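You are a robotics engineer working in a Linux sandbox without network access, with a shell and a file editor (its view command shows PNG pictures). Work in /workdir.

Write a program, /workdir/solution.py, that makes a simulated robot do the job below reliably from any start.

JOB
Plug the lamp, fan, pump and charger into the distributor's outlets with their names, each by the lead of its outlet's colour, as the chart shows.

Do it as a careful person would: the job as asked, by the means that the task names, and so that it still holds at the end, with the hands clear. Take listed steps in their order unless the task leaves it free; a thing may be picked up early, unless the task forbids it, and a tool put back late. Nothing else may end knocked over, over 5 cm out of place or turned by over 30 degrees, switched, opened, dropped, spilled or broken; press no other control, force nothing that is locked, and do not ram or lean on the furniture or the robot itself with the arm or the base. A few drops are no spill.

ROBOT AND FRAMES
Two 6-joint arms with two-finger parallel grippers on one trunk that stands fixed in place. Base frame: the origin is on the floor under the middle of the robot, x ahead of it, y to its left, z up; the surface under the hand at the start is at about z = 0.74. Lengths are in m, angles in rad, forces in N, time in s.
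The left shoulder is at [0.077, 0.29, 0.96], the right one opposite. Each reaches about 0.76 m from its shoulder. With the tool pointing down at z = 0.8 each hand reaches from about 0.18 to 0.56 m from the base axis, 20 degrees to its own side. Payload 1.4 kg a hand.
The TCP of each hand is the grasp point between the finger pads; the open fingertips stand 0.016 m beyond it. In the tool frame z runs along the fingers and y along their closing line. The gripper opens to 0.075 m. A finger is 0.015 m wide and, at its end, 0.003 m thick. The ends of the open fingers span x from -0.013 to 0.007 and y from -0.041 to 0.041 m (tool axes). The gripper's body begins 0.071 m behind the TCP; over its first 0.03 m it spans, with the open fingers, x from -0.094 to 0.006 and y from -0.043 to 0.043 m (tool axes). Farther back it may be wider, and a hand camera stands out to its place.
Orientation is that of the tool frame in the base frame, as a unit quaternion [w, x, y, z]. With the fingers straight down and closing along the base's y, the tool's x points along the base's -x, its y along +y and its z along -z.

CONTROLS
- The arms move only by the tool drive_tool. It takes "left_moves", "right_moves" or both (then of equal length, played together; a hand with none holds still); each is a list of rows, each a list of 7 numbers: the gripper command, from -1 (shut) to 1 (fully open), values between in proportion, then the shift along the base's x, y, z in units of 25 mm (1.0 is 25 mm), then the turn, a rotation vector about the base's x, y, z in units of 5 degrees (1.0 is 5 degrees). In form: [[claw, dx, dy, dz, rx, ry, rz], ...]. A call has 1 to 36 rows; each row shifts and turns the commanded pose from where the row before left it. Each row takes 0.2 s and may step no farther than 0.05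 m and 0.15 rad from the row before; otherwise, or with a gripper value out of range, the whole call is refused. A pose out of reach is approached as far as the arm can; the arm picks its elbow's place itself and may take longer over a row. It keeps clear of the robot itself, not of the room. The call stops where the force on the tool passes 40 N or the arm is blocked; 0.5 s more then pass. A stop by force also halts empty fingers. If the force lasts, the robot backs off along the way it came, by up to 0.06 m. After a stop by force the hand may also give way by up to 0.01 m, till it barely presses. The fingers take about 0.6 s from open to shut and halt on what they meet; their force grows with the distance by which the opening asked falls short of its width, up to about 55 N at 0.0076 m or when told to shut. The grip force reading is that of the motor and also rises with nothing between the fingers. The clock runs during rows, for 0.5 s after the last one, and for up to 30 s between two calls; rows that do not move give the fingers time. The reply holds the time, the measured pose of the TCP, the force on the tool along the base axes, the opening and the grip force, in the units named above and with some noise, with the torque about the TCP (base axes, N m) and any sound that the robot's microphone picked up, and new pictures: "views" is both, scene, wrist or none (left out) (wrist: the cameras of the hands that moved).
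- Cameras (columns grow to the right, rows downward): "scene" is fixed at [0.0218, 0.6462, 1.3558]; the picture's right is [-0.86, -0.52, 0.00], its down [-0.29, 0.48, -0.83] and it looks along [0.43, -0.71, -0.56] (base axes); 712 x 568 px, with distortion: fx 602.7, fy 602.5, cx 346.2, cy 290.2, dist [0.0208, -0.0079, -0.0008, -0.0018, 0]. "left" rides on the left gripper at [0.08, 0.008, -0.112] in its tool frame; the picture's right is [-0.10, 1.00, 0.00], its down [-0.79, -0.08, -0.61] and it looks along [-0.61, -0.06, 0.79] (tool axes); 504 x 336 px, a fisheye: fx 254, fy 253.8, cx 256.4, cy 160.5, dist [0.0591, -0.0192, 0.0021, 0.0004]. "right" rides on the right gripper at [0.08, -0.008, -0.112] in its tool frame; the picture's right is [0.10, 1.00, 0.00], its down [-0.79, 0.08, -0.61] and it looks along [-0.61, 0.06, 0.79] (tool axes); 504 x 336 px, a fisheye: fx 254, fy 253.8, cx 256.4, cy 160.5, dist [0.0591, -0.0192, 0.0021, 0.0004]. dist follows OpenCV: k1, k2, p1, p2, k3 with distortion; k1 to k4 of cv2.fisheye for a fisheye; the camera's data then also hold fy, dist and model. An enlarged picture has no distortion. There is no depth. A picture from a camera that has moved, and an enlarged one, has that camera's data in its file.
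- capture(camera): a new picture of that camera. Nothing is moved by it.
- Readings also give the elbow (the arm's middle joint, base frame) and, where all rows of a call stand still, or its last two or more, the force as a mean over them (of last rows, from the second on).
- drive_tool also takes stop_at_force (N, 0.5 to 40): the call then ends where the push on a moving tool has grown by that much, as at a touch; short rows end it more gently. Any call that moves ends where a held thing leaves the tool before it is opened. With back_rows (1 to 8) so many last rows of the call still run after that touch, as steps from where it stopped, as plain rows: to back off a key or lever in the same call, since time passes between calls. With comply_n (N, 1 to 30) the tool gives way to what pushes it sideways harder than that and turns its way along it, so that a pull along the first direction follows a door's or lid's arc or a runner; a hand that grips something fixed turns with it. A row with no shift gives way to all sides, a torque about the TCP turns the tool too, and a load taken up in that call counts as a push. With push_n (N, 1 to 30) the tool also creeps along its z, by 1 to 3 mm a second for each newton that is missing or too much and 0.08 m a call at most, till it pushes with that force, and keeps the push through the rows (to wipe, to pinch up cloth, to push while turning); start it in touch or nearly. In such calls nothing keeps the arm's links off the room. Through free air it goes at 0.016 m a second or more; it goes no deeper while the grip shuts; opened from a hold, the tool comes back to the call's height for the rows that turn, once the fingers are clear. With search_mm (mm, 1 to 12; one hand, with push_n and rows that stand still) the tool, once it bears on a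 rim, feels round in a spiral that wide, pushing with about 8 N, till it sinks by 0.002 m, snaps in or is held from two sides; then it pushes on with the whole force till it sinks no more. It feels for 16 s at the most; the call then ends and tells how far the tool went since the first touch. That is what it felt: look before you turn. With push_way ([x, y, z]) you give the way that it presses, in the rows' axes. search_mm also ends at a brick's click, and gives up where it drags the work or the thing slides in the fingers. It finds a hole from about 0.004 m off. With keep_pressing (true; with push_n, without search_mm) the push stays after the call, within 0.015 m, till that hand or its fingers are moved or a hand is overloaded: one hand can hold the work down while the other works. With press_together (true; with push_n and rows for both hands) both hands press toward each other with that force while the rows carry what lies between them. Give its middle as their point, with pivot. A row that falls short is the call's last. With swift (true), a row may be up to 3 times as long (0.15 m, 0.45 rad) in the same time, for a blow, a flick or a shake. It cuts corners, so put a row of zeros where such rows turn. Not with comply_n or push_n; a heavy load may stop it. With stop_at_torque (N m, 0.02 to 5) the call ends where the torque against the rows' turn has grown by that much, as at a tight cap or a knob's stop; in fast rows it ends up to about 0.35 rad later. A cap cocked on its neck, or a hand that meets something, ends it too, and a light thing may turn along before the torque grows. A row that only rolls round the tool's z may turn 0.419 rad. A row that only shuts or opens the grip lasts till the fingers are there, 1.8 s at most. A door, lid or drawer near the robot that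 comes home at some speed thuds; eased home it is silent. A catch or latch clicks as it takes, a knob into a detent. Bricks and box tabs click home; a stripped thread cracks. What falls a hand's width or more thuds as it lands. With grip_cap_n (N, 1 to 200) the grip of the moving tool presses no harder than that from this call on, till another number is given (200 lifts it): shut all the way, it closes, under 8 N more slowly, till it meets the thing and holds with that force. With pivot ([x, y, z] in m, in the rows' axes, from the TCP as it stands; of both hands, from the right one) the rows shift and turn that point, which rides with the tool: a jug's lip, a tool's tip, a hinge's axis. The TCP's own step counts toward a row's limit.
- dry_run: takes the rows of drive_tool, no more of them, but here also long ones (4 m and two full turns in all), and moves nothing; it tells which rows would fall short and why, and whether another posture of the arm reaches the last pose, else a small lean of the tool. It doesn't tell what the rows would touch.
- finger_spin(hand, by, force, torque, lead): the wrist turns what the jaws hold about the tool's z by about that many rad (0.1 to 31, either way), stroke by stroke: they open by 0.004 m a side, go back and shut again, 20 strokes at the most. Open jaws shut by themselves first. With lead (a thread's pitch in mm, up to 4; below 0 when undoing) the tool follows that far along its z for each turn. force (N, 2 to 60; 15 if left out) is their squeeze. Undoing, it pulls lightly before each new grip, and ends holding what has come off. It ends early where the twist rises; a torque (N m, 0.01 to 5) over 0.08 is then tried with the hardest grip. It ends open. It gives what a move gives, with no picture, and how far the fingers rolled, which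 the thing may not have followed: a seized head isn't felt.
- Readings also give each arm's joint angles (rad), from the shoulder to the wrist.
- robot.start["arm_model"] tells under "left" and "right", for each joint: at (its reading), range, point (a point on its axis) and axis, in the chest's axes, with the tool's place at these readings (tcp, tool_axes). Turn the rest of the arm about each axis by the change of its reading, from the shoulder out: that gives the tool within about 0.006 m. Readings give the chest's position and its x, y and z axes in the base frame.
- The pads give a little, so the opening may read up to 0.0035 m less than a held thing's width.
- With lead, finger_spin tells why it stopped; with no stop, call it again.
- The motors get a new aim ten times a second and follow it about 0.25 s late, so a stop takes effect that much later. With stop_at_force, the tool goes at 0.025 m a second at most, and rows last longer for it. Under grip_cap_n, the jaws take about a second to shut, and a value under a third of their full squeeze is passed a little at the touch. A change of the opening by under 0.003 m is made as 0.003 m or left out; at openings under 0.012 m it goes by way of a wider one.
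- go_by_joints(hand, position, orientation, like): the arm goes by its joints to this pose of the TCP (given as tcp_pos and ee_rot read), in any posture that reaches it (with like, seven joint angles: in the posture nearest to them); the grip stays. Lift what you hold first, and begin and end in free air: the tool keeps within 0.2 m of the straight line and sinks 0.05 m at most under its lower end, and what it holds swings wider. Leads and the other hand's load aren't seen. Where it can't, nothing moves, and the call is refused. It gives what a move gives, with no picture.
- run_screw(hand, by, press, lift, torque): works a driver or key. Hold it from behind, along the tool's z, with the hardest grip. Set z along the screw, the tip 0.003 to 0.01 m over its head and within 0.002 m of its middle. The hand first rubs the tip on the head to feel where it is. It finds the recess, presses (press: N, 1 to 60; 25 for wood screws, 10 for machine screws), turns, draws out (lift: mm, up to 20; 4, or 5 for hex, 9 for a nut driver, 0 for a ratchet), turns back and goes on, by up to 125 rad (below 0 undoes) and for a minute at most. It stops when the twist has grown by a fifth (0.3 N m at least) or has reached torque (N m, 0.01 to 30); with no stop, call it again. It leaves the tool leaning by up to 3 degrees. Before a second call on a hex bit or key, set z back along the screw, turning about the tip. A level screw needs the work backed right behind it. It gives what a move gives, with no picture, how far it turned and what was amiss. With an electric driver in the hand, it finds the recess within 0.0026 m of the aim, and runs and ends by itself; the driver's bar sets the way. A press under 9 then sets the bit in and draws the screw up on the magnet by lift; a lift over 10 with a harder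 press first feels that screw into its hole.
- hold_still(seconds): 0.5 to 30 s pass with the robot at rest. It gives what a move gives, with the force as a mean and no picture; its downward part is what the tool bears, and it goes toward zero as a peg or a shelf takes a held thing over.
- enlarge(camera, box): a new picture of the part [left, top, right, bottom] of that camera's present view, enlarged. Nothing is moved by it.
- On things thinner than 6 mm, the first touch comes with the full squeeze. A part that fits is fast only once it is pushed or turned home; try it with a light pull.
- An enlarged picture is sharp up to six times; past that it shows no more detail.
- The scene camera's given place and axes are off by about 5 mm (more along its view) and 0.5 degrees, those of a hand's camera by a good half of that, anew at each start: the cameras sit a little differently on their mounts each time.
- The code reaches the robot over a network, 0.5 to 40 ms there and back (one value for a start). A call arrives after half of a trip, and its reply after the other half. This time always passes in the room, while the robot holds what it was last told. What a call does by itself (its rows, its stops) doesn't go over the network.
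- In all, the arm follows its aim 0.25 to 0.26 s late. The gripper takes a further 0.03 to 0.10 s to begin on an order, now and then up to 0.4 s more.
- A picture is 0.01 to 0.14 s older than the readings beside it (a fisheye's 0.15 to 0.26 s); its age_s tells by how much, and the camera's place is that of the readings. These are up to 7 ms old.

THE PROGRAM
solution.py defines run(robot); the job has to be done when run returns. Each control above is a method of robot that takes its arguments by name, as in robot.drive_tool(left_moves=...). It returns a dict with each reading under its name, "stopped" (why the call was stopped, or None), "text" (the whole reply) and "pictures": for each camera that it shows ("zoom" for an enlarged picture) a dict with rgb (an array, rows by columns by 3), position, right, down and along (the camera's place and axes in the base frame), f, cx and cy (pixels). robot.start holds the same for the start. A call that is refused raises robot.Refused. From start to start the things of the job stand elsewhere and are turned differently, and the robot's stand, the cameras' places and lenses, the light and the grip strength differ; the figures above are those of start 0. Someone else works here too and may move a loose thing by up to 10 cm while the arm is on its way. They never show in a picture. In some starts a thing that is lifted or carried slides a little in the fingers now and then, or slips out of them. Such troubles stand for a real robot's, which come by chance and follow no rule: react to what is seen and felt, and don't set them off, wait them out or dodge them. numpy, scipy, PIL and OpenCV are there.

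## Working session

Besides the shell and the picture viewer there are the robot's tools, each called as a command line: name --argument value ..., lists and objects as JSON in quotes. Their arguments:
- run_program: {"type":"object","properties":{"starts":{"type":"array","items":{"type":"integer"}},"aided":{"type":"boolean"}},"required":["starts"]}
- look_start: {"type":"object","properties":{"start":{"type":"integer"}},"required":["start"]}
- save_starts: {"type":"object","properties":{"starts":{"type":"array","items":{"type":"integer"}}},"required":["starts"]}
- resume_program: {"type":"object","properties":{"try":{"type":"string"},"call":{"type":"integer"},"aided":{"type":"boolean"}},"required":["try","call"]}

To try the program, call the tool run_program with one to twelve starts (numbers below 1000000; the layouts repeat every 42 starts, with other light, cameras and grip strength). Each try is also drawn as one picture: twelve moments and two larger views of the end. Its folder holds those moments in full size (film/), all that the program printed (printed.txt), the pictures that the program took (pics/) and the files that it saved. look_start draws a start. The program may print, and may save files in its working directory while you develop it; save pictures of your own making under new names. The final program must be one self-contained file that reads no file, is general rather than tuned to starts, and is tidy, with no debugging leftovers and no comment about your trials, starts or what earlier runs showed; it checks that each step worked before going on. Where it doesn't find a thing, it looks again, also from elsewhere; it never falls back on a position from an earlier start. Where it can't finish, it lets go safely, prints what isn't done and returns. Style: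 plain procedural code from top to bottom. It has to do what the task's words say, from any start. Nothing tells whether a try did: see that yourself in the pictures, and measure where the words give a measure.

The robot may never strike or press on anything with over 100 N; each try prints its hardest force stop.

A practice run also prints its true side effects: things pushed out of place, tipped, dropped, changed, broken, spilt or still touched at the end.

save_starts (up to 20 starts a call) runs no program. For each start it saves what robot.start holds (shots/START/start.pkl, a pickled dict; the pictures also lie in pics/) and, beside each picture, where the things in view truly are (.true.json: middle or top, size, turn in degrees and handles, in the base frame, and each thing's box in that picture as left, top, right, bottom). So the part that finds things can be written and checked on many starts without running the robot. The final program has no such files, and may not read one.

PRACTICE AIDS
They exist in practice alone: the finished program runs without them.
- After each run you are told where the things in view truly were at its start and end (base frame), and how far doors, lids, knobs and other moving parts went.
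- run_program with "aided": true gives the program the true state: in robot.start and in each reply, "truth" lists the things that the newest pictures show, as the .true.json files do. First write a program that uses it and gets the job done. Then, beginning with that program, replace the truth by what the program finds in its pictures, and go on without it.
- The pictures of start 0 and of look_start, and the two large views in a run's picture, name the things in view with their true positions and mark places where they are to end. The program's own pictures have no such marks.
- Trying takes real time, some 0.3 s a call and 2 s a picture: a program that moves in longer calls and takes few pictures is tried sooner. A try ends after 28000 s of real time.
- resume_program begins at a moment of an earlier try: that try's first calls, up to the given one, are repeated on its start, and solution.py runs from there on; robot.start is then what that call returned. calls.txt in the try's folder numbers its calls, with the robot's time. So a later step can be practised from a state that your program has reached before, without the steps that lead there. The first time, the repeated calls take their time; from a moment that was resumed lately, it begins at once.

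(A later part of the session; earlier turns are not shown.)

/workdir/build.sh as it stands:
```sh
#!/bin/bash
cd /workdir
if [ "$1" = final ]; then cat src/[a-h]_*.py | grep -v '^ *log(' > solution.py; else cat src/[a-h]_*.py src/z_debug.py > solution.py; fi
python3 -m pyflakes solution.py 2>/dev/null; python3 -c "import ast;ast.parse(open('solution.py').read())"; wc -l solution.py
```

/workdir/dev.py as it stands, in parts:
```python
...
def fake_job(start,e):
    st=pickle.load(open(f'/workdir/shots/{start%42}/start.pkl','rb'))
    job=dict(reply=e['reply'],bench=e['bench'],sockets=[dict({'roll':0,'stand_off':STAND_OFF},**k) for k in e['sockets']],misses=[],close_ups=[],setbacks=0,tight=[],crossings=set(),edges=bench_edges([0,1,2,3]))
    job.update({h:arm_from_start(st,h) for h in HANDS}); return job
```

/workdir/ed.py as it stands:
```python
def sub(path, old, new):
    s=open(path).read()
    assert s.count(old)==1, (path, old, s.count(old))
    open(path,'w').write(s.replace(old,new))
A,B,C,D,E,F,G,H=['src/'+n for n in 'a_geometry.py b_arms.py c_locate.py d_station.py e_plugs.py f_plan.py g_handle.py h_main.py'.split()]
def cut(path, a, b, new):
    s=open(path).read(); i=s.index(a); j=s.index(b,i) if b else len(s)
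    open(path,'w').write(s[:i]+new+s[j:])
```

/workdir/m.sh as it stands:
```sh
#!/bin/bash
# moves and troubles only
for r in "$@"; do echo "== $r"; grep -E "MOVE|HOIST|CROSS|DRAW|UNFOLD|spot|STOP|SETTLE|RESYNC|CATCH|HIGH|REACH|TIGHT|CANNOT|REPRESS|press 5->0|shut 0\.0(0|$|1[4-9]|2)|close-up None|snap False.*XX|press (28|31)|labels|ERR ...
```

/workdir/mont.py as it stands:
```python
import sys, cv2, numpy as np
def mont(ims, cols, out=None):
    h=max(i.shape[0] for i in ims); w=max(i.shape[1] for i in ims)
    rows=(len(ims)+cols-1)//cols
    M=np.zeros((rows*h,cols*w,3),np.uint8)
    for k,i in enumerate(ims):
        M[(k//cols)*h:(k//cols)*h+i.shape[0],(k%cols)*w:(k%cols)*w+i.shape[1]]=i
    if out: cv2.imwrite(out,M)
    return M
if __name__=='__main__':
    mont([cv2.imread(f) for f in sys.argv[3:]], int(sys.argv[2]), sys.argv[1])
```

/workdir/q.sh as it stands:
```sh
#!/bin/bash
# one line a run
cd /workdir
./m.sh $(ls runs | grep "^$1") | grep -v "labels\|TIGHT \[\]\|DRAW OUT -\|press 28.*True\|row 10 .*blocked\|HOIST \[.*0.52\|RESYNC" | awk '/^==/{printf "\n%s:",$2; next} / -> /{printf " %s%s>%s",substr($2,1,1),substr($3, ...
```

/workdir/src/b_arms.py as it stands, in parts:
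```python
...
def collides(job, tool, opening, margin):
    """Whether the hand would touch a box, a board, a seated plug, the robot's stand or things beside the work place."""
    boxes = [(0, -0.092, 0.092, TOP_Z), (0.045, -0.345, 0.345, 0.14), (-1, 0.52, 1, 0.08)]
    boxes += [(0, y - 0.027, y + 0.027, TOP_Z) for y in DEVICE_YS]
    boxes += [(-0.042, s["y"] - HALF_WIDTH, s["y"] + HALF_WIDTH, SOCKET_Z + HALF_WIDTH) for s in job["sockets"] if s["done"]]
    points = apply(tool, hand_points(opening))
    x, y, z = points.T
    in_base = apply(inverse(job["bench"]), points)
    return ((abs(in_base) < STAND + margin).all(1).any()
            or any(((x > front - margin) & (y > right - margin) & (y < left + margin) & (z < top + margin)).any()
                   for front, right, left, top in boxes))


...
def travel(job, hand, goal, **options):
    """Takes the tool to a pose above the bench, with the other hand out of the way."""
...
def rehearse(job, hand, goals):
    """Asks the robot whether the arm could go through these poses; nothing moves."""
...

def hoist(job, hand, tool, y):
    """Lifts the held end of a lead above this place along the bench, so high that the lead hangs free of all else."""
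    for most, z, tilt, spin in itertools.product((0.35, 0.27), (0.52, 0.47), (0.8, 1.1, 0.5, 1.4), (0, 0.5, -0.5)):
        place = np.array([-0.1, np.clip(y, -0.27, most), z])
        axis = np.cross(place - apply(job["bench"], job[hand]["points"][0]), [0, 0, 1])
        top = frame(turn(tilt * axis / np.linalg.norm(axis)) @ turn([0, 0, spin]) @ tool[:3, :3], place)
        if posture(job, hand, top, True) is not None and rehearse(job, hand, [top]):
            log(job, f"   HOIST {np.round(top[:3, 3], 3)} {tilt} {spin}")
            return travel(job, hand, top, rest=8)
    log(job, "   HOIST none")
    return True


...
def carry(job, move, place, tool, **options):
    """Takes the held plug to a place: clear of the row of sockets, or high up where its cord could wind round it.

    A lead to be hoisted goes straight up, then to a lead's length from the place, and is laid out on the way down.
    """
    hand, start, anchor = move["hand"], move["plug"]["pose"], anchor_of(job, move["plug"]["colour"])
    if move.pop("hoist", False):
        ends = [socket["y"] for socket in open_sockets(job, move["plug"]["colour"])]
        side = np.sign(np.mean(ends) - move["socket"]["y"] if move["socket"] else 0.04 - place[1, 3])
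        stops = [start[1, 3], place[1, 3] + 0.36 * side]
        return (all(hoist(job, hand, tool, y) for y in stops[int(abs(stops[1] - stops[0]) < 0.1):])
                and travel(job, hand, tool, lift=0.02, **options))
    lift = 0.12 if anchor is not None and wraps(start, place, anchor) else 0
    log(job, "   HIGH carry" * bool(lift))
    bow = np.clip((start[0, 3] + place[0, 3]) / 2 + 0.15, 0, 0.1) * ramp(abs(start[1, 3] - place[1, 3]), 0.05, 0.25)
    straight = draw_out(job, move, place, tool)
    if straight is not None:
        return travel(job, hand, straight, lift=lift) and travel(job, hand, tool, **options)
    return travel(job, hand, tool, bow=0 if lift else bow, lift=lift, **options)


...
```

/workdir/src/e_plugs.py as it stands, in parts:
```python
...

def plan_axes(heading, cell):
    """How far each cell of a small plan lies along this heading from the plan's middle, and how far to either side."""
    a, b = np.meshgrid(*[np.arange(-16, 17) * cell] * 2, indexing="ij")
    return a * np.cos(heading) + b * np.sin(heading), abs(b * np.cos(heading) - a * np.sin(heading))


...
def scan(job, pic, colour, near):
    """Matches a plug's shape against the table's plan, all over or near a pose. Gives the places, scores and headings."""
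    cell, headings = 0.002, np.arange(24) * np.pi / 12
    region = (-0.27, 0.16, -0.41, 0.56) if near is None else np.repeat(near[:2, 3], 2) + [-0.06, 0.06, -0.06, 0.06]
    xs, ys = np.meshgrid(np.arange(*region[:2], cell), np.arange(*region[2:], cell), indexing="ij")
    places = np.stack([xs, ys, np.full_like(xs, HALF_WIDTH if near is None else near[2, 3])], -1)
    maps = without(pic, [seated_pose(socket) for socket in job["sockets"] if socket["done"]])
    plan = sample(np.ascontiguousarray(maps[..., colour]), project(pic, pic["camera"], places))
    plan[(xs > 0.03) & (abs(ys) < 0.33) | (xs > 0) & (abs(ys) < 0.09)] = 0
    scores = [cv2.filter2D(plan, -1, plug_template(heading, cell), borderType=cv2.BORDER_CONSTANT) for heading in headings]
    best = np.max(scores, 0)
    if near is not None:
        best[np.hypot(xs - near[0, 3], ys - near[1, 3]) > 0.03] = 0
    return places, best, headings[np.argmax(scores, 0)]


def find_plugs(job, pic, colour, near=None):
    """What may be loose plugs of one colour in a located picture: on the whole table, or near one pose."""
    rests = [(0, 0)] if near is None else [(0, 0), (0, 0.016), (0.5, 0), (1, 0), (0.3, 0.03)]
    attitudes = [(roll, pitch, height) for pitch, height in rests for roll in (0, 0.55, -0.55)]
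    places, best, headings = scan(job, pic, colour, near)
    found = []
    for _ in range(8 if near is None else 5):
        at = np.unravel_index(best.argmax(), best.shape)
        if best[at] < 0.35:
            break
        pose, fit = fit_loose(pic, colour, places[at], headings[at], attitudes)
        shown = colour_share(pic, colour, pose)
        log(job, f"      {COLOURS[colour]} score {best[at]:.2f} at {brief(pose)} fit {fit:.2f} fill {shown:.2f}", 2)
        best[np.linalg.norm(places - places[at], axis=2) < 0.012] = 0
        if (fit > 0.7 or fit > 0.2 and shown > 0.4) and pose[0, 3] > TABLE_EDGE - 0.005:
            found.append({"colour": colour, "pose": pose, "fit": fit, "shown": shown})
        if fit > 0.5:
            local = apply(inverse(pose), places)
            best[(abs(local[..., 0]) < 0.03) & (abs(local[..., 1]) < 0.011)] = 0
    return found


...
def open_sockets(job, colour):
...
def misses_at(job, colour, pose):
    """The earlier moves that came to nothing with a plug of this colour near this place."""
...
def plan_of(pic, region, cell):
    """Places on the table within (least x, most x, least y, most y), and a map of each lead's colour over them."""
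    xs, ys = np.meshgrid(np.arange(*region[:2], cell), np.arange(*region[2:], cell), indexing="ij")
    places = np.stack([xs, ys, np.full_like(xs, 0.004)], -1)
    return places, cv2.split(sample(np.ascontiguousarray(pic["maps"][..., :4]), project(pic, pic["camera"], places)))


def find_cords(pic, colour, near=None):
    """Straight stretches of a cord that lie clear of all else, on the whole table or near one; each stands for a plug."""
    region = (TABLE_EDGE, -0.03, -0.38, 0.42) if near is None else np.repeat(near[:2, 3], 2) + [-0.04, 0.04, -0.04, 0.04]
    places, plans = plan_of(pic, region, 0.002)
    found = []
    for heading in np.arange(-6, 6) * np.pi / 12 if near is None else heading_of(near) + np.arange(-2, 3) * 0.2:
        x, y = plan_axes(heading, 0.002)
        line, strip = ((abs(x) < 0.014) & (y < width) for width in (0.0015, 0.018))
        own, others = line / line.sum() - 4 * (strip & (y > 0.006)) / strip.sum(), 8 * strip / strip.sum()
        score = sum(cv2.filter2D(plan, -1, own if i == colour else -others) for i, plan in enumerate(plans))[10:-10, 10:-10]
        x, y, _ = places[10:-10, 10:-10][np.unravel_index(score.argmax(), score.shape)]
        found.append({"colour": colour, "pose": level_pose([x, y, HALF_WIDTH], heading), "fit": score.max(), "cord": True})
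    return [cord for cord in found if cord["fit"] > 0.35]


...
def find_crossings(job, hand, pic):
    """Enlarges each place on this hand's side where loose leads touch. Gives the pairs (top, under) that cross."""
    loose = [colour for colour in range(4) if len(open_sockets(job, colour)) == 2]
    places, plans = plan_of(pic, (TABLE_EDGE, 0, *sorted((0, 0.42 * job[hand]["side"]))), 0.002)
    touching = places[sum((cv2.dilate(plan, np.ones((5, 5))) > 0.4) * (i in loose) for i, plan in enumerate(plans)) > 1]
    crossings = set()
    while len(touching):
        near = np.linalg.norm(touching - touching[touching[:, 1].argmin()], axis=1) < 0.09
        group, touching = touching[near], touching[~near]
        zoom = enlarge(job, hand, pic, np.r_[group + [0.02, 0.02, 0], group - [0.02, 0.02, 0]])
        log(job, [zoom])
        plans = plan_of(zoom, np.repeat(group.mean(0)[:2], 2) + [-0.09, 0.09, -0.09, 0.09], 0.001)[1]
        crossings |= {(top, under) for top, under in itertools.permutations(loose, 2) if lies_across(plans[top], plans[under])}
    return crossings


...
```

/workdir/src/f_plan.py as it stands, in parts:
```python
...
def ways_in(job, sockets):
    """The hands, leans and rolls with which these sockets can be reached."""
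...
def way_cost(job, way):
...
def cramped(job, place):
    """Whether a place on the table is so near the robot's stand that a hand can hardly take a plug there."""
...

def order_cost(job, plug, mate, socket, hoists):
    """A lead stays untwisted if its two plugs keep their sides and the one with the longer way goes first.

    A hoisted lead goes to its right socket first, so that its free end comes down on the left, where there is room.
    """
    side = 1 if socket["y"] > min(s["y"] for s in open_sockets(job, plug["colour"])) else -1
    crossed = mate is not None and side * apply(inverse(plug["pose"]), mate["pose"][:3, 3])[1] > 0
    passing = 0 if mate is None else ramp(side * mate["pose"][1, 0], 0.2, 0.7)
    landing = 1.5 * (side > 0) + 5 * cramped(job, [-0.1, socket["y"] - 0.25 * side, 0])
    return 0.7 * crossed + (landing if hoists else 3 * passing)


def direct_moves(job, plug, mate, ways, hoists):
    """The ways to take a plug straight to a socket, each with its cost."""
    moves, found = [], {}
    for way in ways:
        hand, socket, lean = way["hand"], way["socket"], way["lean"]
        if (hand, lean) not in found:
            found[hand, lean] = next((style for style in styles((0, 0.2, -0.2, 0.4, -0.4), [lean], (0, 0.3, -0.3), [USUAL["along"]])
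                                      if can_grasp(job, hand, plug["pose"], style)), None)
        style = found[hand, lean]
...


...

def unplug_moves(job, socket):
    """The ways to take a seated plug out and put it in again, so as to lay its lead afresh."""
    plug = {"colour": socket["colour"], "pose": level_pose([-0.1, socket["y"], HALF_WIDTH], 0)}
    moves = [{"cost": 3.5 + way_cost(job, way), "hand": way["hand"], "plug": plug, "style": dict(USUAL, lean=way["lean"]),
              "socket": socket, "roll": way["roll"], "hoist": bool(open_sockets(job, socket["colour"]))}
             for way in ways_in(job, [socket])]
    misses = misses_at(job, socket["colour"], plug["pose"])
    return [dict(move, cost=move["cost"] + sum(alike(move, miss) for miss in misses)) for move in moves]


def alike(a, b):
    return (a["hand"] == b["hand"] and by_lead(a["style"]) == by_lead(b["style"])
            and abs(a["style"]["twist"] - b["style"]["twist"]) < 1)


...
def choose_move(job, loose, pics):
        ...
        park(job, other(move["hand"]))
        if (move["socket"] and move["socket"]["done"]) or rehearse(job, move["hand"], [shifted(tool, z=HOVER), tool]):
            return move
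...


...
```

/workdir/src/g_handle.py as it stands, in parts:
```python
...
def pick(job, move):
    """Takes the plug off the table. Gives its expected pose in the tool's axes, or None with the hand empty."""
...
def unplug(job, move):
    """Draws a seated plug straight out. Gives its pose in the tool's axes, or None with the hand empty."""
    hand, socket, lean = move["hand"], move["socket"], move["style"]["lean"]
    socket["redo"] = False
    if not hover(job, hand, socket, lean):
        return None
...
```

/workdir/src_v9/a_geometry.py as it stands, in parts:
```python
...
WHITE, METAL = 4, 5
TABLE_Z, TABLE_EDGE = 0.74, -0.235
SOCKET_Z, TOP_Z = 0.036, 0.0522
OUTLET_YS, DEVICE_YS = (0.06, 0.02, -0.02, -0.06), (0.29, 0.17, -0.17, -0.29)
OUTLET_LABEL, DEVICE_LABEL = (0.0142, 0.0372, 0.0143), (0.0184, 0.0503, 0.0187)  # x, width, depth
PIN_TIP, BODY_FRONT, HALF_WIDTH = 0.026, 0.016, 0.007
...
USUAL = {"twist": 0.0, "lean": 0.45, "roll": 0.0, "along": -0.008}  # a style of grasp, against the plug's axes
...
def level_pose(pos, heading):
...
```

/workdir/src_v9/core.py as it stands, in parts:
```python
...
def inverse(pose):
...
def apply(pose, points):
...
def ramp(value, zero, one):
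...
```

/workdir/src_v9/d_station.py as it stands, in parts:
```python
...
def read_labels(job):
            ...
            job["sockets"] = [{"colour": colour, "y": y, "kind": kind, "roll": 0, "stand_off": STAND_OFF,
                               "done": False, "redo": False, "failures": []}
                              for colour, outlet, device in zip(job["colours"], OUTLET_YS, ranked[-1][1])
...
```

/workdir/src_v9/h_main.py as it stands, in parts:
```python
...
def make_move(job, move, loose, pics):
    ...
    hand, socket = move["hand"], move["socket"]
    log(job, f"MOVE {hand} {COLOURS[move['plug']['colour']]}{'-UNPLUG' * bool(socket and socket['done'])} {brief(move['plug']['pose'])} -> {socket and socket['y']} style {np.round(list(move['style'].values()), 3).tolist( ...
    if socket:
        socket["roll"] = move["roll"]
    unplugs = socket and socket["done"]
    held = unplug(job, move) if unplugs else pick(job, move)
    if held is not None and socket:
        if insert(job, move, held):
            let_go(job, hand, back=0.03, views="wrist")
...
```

```bash
cd /workdir && python3 - <<'EOF'
from ed import *
# table ends
sub(A,'TABLE_Z, TABLE_EDGE = 0.74, -0.235\n','TABLE_Z, TABLE_EDGE = 0.74, -0.235\nRIGHT_END, LEFT_END = -0.385, 0.505  # of the part of the table where leads can lie\n')
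sub(E,'region = (-0.27, 0.16, -0.41, 0.56) if near is None else np.repeat(near[:2, 3], 2) + [-0.06, 0.06, -0.06, 0.06]',
      'region = (-0.27, 0.16, RIGHT_END - 0.01, LEFT_END + 0.025) if near is None else square_round(near[:3, 3], 0.06)')
sub(E,'region = (TABLE_EDGE, -0.03, -0.38, 0.42) if near is None else np.repeat(near[:2, 3], 2) + [-0.04, 0.04, -0.04, 0.04]',
      'region = (TABLE_EDGE, -0.03, RIGHT_END, 0.42) if near is None else square_round(near[:3, 3], 0.04)')
sub(E,'np.repeat(group.mean(0)[:2], 2) + [-0.09, 0.09, -0.09, 0.09]','square_round(group.mean(0), 0.09)')
sub(E,'def plan_axes(heading, cell):','''def square_round(place, reach):
    """A region of the table, as (least x, most x, least y, most y)."""
    return place[0] - reach, place[0] + reach, place[1] - reach, place[1] + reach


def plan_axes(heading, cell):''')
sub(E,'"""Places on the table within (least x, most x, least y, most y), and a map of each lead\'s colour over them."""','"""Places on the table within a region, and a map of each lead\'s colour over them."""')
sub(E,'''        if (fit > 0.7 or fit > 0.2 and shown > 0.4) and pose[0, 3] > TABLE_EDGE - 0.005:
''','''        on_table = pose[0, 3] > TABLE_EDGE - 0.005 and RIGHT_END < pose[1, 3] < LEFT_END
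        if on_table and (fit > 0.7 or fit > 0.2 and shown > 0.4):
''')
sub(B,'(-1, 0.52, 1, 0.08)]','(-1, 0.52, 1, 0.08), (-1, -1, -0.49, 0.18)]')
# hoist
sub(B,'def hoist(job, hand, tool, y):','def hoist(job, hand, tool, y, heights):')
sub(B,'itertools.product((0.35, 0.27), (0.52, 0.47), (0.8, 1.1, 0.5, 1.4), (0, 0.5, -0.5))','itertools.product((0.35, 0.27), heights, (0.8, 1.1, 0.5, 1.4), (0, 0.5, -0.5))')
sub(B,'''        stops = [start[1, 3], place[1, 3] + 0.36 * side]
        return (all(hoist(job, hand, tool, y) for y in stops[int(abs(stops[1] - stops[0]) < 0.1):])
                and travel(job, hand, tool, lift=0.02, **options))
''','''        far = place[1, 3] + 0.36 * side
        if abs(far - start[1, 3]) > 0.1 and not hoist(job, hand, tool, start[1, 3], (0.6, 0.56, 0.52, 0.47)):
            return False
        return hoist(job, hand, tool, far, (0.52, 0.47)) and travel(job, hand, tool, lift=0.02, **options)
''')
# unplug to either socket
cut(F,'def order_cost(','def direct_moves(','''def side_of(job, socket):
    """1 for the left one of a lead's two sockets, -1 for the right one."""
    return 1 if socket["y"] > min(s["y"] for s in job["sockets"] if s["colour"] == socket["colour"]) else -1


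def landing_cost(job, socket):
    """A hoisted lead goes to its right socket first, so that its free end comes down on the left, where there is room.

    One that has to be hoisted again and again goes to the other socket at times.
    """
    side = side_of(job, socket)
    return 1.5 * (side > 0) + 5 * cramped(job, [-0.1, socket["y"] - 0.25 * side, 0]) + socket["hoists"]


def order_cost(job, plug, mate, socket, hoists):
    """A lead stays untwisted if its two plugs keep their sides and the one with the longer way goes first."""
    side = side_of(job, socket)
    crossed = mate is not None and side * apply(inverse(plug["pose"]), mate["pose"][:3, 3])[1] > 0
    passing = 0 if mate is None else ramp(side * mate["pose"][1, 0], 0.2, 0.7)
    return 0.7 * crossed + (landing_cost(job, socket) if hoists else 3 * passing)


''')
cut(F,'def unplug_moves(','def alike(','''def unplug_moves(job, socket):
    """The ways to take a seated plug out and put it into one of its sockets again, so as to lay its lead afresh."""
    plug = {"colour": socket["colour"], "pose": level_pose([-0.1, socket["y"], HALF_WIDTH], 0)}
    free, misses = open_sockets(job, socket["colour"]), misses_at(job, socket["colour"], plug["pose"])
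    moves = []
    for out, way in itertools.product(ways_in(job, [socket]), ways_in(job, [socket] + free)):
        if out["hand"] == way["hand"] and out["lean"] == way["lean"]:
            move = dict(way, plug=plug, style=dict(USUAL, lean=way["lean"]), way_out=out, hoist=bool(free))
            cost = 3 + (way_cost(job, out) + way_cost(job, way)) / 2 + bool(free) * landing_cost(job, way["socket"])
            moves.append(dict(move, cost=cost + sum(alike(move, miss) for miss in misses)))
    return moves


''')
sub(F,'if (move["socket"] and move["socket"]["done"]) or rehearse(','if "way_out" in move or rehearse(')
sub(D,'"done": False, "redo": False, "failures": []}','"done": False, "redo": False, "hoists": 0, "failures": []}')
sub(G,'''    hand, socket, lean = move["hand"], move["socket"], move["style"]["lean"]
    socket["redo"] = False
''','''    hand, socket, lean = move["hand"], move["way_out"]["socket"], move["style"]["lean"]
    socket.update(roll=move["way_out"]["roll"], redo=False)
''')
sub(H,'''    if socket:
        socket["roll"] = move["roll"]
    unplugs = socket and socket["done"]
    held = unplug(job, move) if unplugs else pick(job, move)
    if held is not None and socket:
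''','''    unplugs = "way_out" in move
    held = unplug(job, move) if unplugs else pick(job, move)
    if held is not None and socket:
        socket.update(roll=move["roll"], hoists=socket["hoists"] + move["hoist"])
''')
sub(H,"'-UNPLUG' * bool(socket and socket['done'])","'-UNPLUG' * ('way_out' in move)")
EOF
sed -i "s/dict({'roll':0,'stand_off':STAND_OFF},\*\*k)/dict({'roll':0,'stand_off':STAND_OFF,'hoists':0},**k)/" dev.py
./build.sh; python3 lint.py; grep -n "hoist" src/[bfgh]_*.py | cut -c1-150 | head -40
```

```text
1844 solution.py
unused const SHOTS
unused function true_plugs
log unused {'level'}
undefined {'pickle'}
src/b_arms.py:293:def hoist(job, hand, tool, y, heights):
src/b_arms.py:330:    A lead to be hoisted goes straight up, then to a lead's length from the place, and is laid out on the way down.
src/b_arms.py:333:    if move.pop("hoist", False):
src/b_arms.py:337:        if abs(far - start[1, 3]) > 0.1 and not hoist(job, hand, tool, start[1, 3], (0.6, 0.56, 0.52, 0.47)):
src/b_arms.py:339:        return hoist(job, hand, tool, far, (0.52, 0.47)) and travel(job, hand, tool, lift=0.02, **options)
src/f_plan.py:137:    """A hoisted lead goes to its right socket first, so that its free end comes down on the left, where there is room.
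src/f_plan.py:139:    One that has to be hoisted again and again goes to the other socket at times.
src/f_plan.py:142:    return 1.5 * (side > 0) + 5 * cramped(job, [-0.1, socket["y"] - 0.25 * side, 0]) + socket["hoists"]
src/f_plan.py:145:def order_cost(job, plug, mate, socket, hoists):
src/f_plan.py:150:    return 0.7 * crossed + (landing_cost(job, socket) if hoists else 3 * passing)
src/f_plan.py:153:def direct_moves(job, plug, mate, ways, hoists):
src/f_plan.py:163:            cost = style_cost(style) + way_cost(job, way) + order_cost(job, plug, mate, socket, hoists)
src/f_plan.py:190:            move = dict(way, plug=plug, style=dict(USUAL, lean=way["lean"]), way_out=out, hoist=bool(free))
src/f_plan.py:210:    """The ways to take a loose lead by its cord, best near a plug, so as to hoist it and lay it out afresh."""
src/f_plan.py:216:    return [dict(move, hoist=True, cost=move["cost"] + cost(cord)) for cord in cords for move in relay_moves(job, cord, [])]
src/f_plan.py:240:        hoists = not (begun or leads_over(job, colour)) and (mate is None or barred(job, plug) or cramped(job, mate["pose"][:3, 3]))
src/f_plan.py:241:        options = direct_moves(job, plug, mate, ways, hoists)
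src/f_plan.py:244:        moves += [dict(move, hoist=hoists, cost=move["cost"] + cost + 1.5 * sum(alike(move, miss) for miss in misses))
src/f_plan.py:256:    So does one that belongs wholly on the left, where the free ends of hoisted leads come down.
src/h_main.py:10:        socket.update(roll=move["roll"], hoists=socket["hoists"] + move["hoist"])
```

```bash
cd /workdir && grep -n " 515\.9 s\| 51[0-6]\.[0-9] s" runs/035_start91/calls.txt | tail -4
```

```text
317:317 512.9 s drive_tool
318:318 515.9 s drive_tool
```

resume_program --try "035_start91" --call 318 --aided true

```text
start 91: the program ran to its end; ended at 1155 s after 340 calls; force stops 0; side effects: none; picture: runs/036_start91/film.png
truly, at the start (base frame, m): yellow lead middle [0.394, -0.026, 0.743]; yellow plug middle [0.396, -0.159, 0.747], turned -170.0 degrees; yellow plug middle [0.44, -0.151, 0.747], turned -170.0 degrees; green lead middle [0.391, 0.112, 0.743]; green plug middle [0.43, 0.24, 0.747], turned -26.0 degrees; green plug middle [0.47, 0.219, 0.747], turned -26.0 degrees; blue lead middle [0.283, 0.195, 0.743]; blue plug middle [0.32, 0.323, 0.747], turned -26.0 degrees; blue plug middle [0.361, 0.303, 0.747], turned -26.0 degrees; red lead middle [0.244, -0.049, 0.738]; red plug middle [0.292, -0.173, 0.747], turned -149.0 degrees; red plug middle [0.331, -0.15, 0.747], turned -149.0 degrees; walnut wedge middle [0.457, 0.455, 0.751], turned 0.0 degrees
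truly, at the end (base frame, m): yellow lead middle [0.355, 0.18, 0.756]; yellow plug middle [0.469, 0.3, 0.776], turned 90.0 degrees; yellow plug middle [0.469, 0.07, 0.776], turned -91.0 degrees; green lead middle [0.402, 0.038, 0.771]; green plug middle [0.469, -0.05, 0.776], turned -91.0 degrees; green plug middle [0.469, 0.18, 0.776], turned -90.0 degrees; blue lead middle [0.347, -0.066, 0.755]; blue plug middle [0.469, 0.03, 0.776], turned -90.0 degrees; blue plug middle [0.469, -0.16, 0.776], turned -90.0 degrees; red lead middle [0.37, -0.12, 0.77]; red plug middle [0.468, -0.279, 0.776], turned -93.0 degrees; red plug middle [0.468, -0.01, 0.777], turned -90.0 degrees; step ladder middle [0.337, -0.714, 0.957], turned -90.0 degrees; walnut wedge middle [0.457, 0.455, 0.751], turned 0.0 degrees; oak guard rail middle [0.345, 0.62, 0.744], turned -90.0 degrees; white shelf strip middle [0.5, 0.53, 0.776], turned 0.0 degrees
```

```bash
cd /workdir; ./q.sh 036 900
```

```text
036_start91: [557.8 REPRESS] [593.3 REPRESS] ly>0.06 [642.8 close-up None] ry>0.06 [671.3 close-up None] ly>0.06 [704.6 close-up None] lyU>0.06 [785.4 HOIST [-0.1 0.29 0.6 ] 1.1 0] ly>0.29 lb>-0.17 [955.9 HOIST [-0.1 0.315 0.6 ] 0.8 0.5] [012.2 REPRESS] lb>0.02
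```

```bash
cd /workdir && cp -r src src_v10 && for f in src/[a-h]_*.py; do grep -vn '^ *log(' $f | awk -F: -v f=$(basename $f .py | cut -c1) '{n=$1; sub(/^[0-9]+:/,""); if (length($0)>120) print f":"n":"$0}'; done; sed -n 1,60p src/c_locate.py
```

```text
b:137:    boxes += [(-0.042, s["y"] - HALF_WIDTH, s["y"] + HALF_WIDTH, SOCKET_Z + HALF_WIDTH) for s in job["sockets"] if s["done"]]
b:197:    """Goes to a posture along a line that bows away from the sockets and upward; more slowly with a lead in the hand."""
b:210:            place = (first + share * (last - first))[:3, 3] - bow * arch * job["bench"][0, :3] + [0, 0, height * arch ** 0.5]
b:215:    return drive(job, hand, path, **options) and (distance(read_pose(job, hand), last) < 0.025 or catch_up(job, hand, last))
b:226:    """Where a straight way is barred, raises the hand and lets the robot find its own way. Tells whether it got there."""
b:267:    poses = [forward(arm, joints)[0] for joints in (*np.linspace(read_joints(job, hand), postures[0], 6), *postures[1:])]
b:317:    for (x, aside), heading in itertools.product(((-0.17, 0.32), (-0.13, 0.34), (-0.2, 0.28), (-0.13, 0.3)), (0.6, 1.0, 0.2)):
c:99:        trials = np.r_[best, best[random.integers(30, size=2500)] + random.normal(size=(2500, 6)) * 0.25 * 0.7 ** round_]
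c:129:    error, information, matched = max(fits, key=lambda fit: fit[2] - (fit[0] - mean) @ np.linalg.solve(wide, fit[0] - mean))
d:104:        ranked = sorted((likeness[np.arange(4), list(order)].sum(), order) for order in itertools.permutations(range(4)))
e:96:    points = np.array([[[middle + x * length, y * width, 0] for x in np.linspace(-0.5, 0.5, 13) for y in (-0.5, 0, 0.5)]])
e:128:                 for pitch, aside, up in itertools.product((-0.3, -0.15, 0, 0.15, 0.3), (-0.003, 0, 0.003), (-0.005, 0, 0.005))]
e:156:    """Matches a plug's shape against the table's plan, all over or near a pose. Gives the places, scores and headings."""
e:164:    scores = [cv2.filter2D(plan, -1, plug_template(heading, cell), borderType=cv2.BORDER_CONSTANT) for heading in headings]
e:209:    return [move for move in job["misses"] if move["plug"]["colour"] == colour and distance(move["plug"]["pose"], pose) < 0.025]
e:213:    """The likeliest plugs, as many of each colour as are not plugged in. A close view counts while the plug lies there."""
e:220:        again = [plug for plug in seen if plug["colour"] == close_up["colour"] and distance(plug["pose"], close_up["pose"]) < 0.012]
e:248:    """Straight stretches of a cord that lie clear of all else, on the whole table or near one; each stands for a plug."""
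e:256:        score = sum(cv2.filter2D(plan, -1, own if i == colour else -others) for i, plan in enumerate(plans))[10:-10, 10:-10]
e:258:        found.append({"colour": colour, "pose": level_pose([x, y, HALF_WIDTH], heading), "fit": score.max(), "cord": True})
e:288:        crossings |= {(top, under) for top, under in itertools.permutations(loose, 2) if lies_across(plans[top], plans[under])}
e:293:    """Looks over the table with both hands, and from other places too if a plug is lost. Gives the plugs and the pictures."""
e:298:            poses = [pose for pose in survey_poses(hand, job["setbacks"] + extra) if posture(job, hand, pose, True) is not None]
f:8:    return frame(rot, apply(plug, [style["along"], 0, 0]) - heading @ roll @ [0, 0, grip_depth(style)] - rot @ FINGERTIP)
f:12:    """How far the fingertips reach past the plug's axis; less in a rolled grasp, where one of them is nearer the table."""
f:30:    return sorted((dict(zip(USUAL, values)) for values in itertools.product(twists, leans, rolls, alongs)), key=style_cost)
f:68:    tight = [way["roll"] for way in job["tight"] if (way["hand"], way["socket"]["y"], way["lean"]) == (hand, socket["y"], lean)]
f:72:                 if roll not in tight and can_insert(emptied, hand, dict(socket, roll=roll), hold_for(lean), True)), None)
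f:86:            + sum(0.25 * (failure[0] == hand) + 0.35 * (failure == (hand, lean)) for failure in socket["failures"][-3:]))
f:117:    """How much this lead, once plugged in, would lie across the other loose leads or stand in the way of their plugs."""
f:159:            found[hand, lean] = next((style for style in styles((0, 0.2, -0.2, 0.4, -0.4), [lean], (0, 0.3, -0.3), [USUAL["along"]])
f:164:            moves.append({"cost": cost, "hand": hand, "plug": plug, "style": style, "socket": socket, "roll": way["roll"]})
f:171:    alongs = [x for x in (-0.032, -0.05) if any(colour_share(pic, plug["colour"], plug["pose"], x, 0.008, 0.008) > 0.3 for pic in pics)]
f:216:    return [dict(move, hoist=True, cost=move["cost"] + cost(cord)) for cord in cords for move in relay_moves(job, cord, [])]
f:228:    ways, untried = ways_in(job, open_sockets(job, colour)), all(miss["plug"]["colour"] != colour for miss in job["misses"])
f:230:             for socket in job["sockets"] if socket["done"] and socket["colour"] == colour for move in unplug_moves(job, socket)]
f:236:        crowded = clutter(views, plug["pose"], np.arange(-0.016, 0.006, 0.002), np.r_[0.011:0.02:0.002, -0.019:-0.01:0.002])
f:240:        hoists = not (begun or leads_over(job, colour)) and (mate is None or barred(job, plug) or cramped(job, mate["pose"][:3, 3]))
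f:267:    ranked = [(move["cost"] - 20, move) for socket in job["sockets"] if socket["redo"] for move in unplug_moves(job, socket)]
f:286:    return ((1.5 if anchor is None else 3) * abs(spot[1, 3] - farthest_socket(job, plug)["y"]) + 0.4 * abs(heading_of(spot) - easy)
f:300:        if cost < np.inf and all(distance(spot, other_plug["pose"]) > 0.055 for other_plug in loose if other_plug is not plug):
f:301:            spots.append((cost + 6 * clutter(views, spot, np.arange(-0.03, 0.031, 0.005), np.arange(-0.028, 0.03, 0.004)), spot))
f:308:            if fallback is None or abs(spot[1, 3]) + abs(heading_of(spot)) < abs(fallback[1, 3]) + abs(heading_of(fallback)):
g:12:    seen = max((p for p in found if p["fit"] > 0.35), key=lambda p: p["fit"] - 20 * distance(p["pose"], pose), default=None)
g:13:    job["close_ups"] = [p for p in job["close_ups"] if distance(p["pose"], pose) > 0.012] + [seen] * bool(seen and "cord" not in seen)
g:24:        tool = shifted(tool, *(np.cross([0, 0, 1], plug["pose"][:3, 0]) * aside - tool[:3, 1] * job[move["hand"]]["middle"]))
g:35:    higher = ((swept > 0.001) + len(misses_at(job, plug["colour"], plug["pose"])) // 2) % 2 and not (by_lead(style) or "cord" in plug)
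g:46:        if np.linalg.norm(miss[3:]) > 0.0035 and not glide(job, hand, nudged(job[hand]["command"], share * miss), 0.008, rest=1):
g:116:    """Tells whether a lead that is plugged in lies across the socket's face, and if so marks its nearer end to be done again."""
# ---------------------------------------------------------------- locating a hand's camera on the bench

def bench_edges(colours):
    """Points on the outlines of labels and rings: place, way inward, way along and kind."""
    rows = []

    def label(y, size, kind):
        middle, width, depth = np.array([size[0], y, TOP_Z]), size[1], size[2]
        for side in (-1, 1):
            for t in np.linspace(-0.4, 0.4, 7):
                rows.append([*(middle + [side * depth / 2, t * width, 0]), -side, 0, 0, 0, 1, 0, kind])
            for t in (-0.25, 0, 0.25):
                rows.append([*(middle + [t * depth, side * width / 2, 0]), 0, -side, 0, 1, 0, 0, kind])

    def ring(y, radius, kind, count):
        for angle in np.arange(count) * 2 * np.pi / count:
            c, s = np.cos(angle), np.sin(angle)
            rows.append([0, y + radius * c, SOCKET_Z + radius * s, 0, -c, -s, 0, -s, c, kind])

    for kind, y in zip(colours, OUTLET_YS):
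        label(y, OUTLET_LABEL, kind)
        ring(y, 0.0111, kind, 20)
        ring(y, 0.00355, METAL, 12)
    for y in DEVICE_YS:
        label(y, DEVICE_LABEL, WHITE)
        ring(y, 0.00355, METAL, 16)
    rows = np.array(rows)
    return {"at": rows[:, :3], "inward": rows[:, 3:6], "along": rows[:, 6:9], "kind": rows[:, 9].astype(int)}


def peak_offsets(strength, offsets, reach):
    """For each row the best peak near the middle: its sub-pixel offset, its index and whether it is a true peak."""
    index = np.argmax((strength * np.exp(-0.5 * (offsets / reach) ** 2))[:, 1:-1], 1) + 1
    rows = np.arange(len(index))
    a, b, c = strength[rows, index - 1], strength[rows, index], strength[rows, index + 1]
    fine = np.clip(0.5 * (a - c) / np.minimum(a - 2 * b + c, -1e-6), -1, 1)
    return offsets[index] + fine * (offsets[1] - offsets[0]), index, (b >= a) & (b >= c)


def find_edges(pic, camera, edges, reach):
    """Looks across each model edge for the true one; gives points, normals and which were found."""
    channels = np.array([[.5, .5, 0], [0, 0, 1], [1, 0, 0], [0, 1, 0], [.33, .34, .33], [.33, .34, .33]])
    kind = edges["kind"]
    uv = project(pic, camera, edges["at"])
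    along = project(pic, camera, edges["at"] + 1e-3 * edges["along"]) - uv
    along /= np.linalg.norm(along, axis=1, keepdims=True) + 1e-12
    normal = np.stack([along[:, 1], -along[:, 0]], 1)
    per_mm = (normal * (project(pic, camera, edges["at"] + 1e-3 * edges["inward"]) - uv)).sum(1)
    normal *= np.sign(per_mm)[:, None]
    offsets = np.arange(-reach - 2, reach + 2.01, 0.5)
    across = uv[:, None] + offsets[None, :, None] * normal[:, None]
    image = pic["rgb"].astype(np.float32)
    value = sum((sample(image, across + k * along[:, None]) * channels[kind][:, None]).sum(2) for k in (-1, 0, 1)) / 3
    step = value[:, 6:-2] - value[:, 2:-6]
    ridge = value[:, 4:-4] - np.maximum(value[:, 8:], value[:, :-8])
    strength = np.where((kind == METAL)[:, None], ridge, step)
    offset, index, found = peak_offsets(strength, offsets[4:-4], reach)
    rows = np.arange(len(kind))
    point = uv + offset[:, None] * normal
    hue = sample(pic["maps"][..., :4], (point + 1.5 * normal)[:, None])[:, 0]
```

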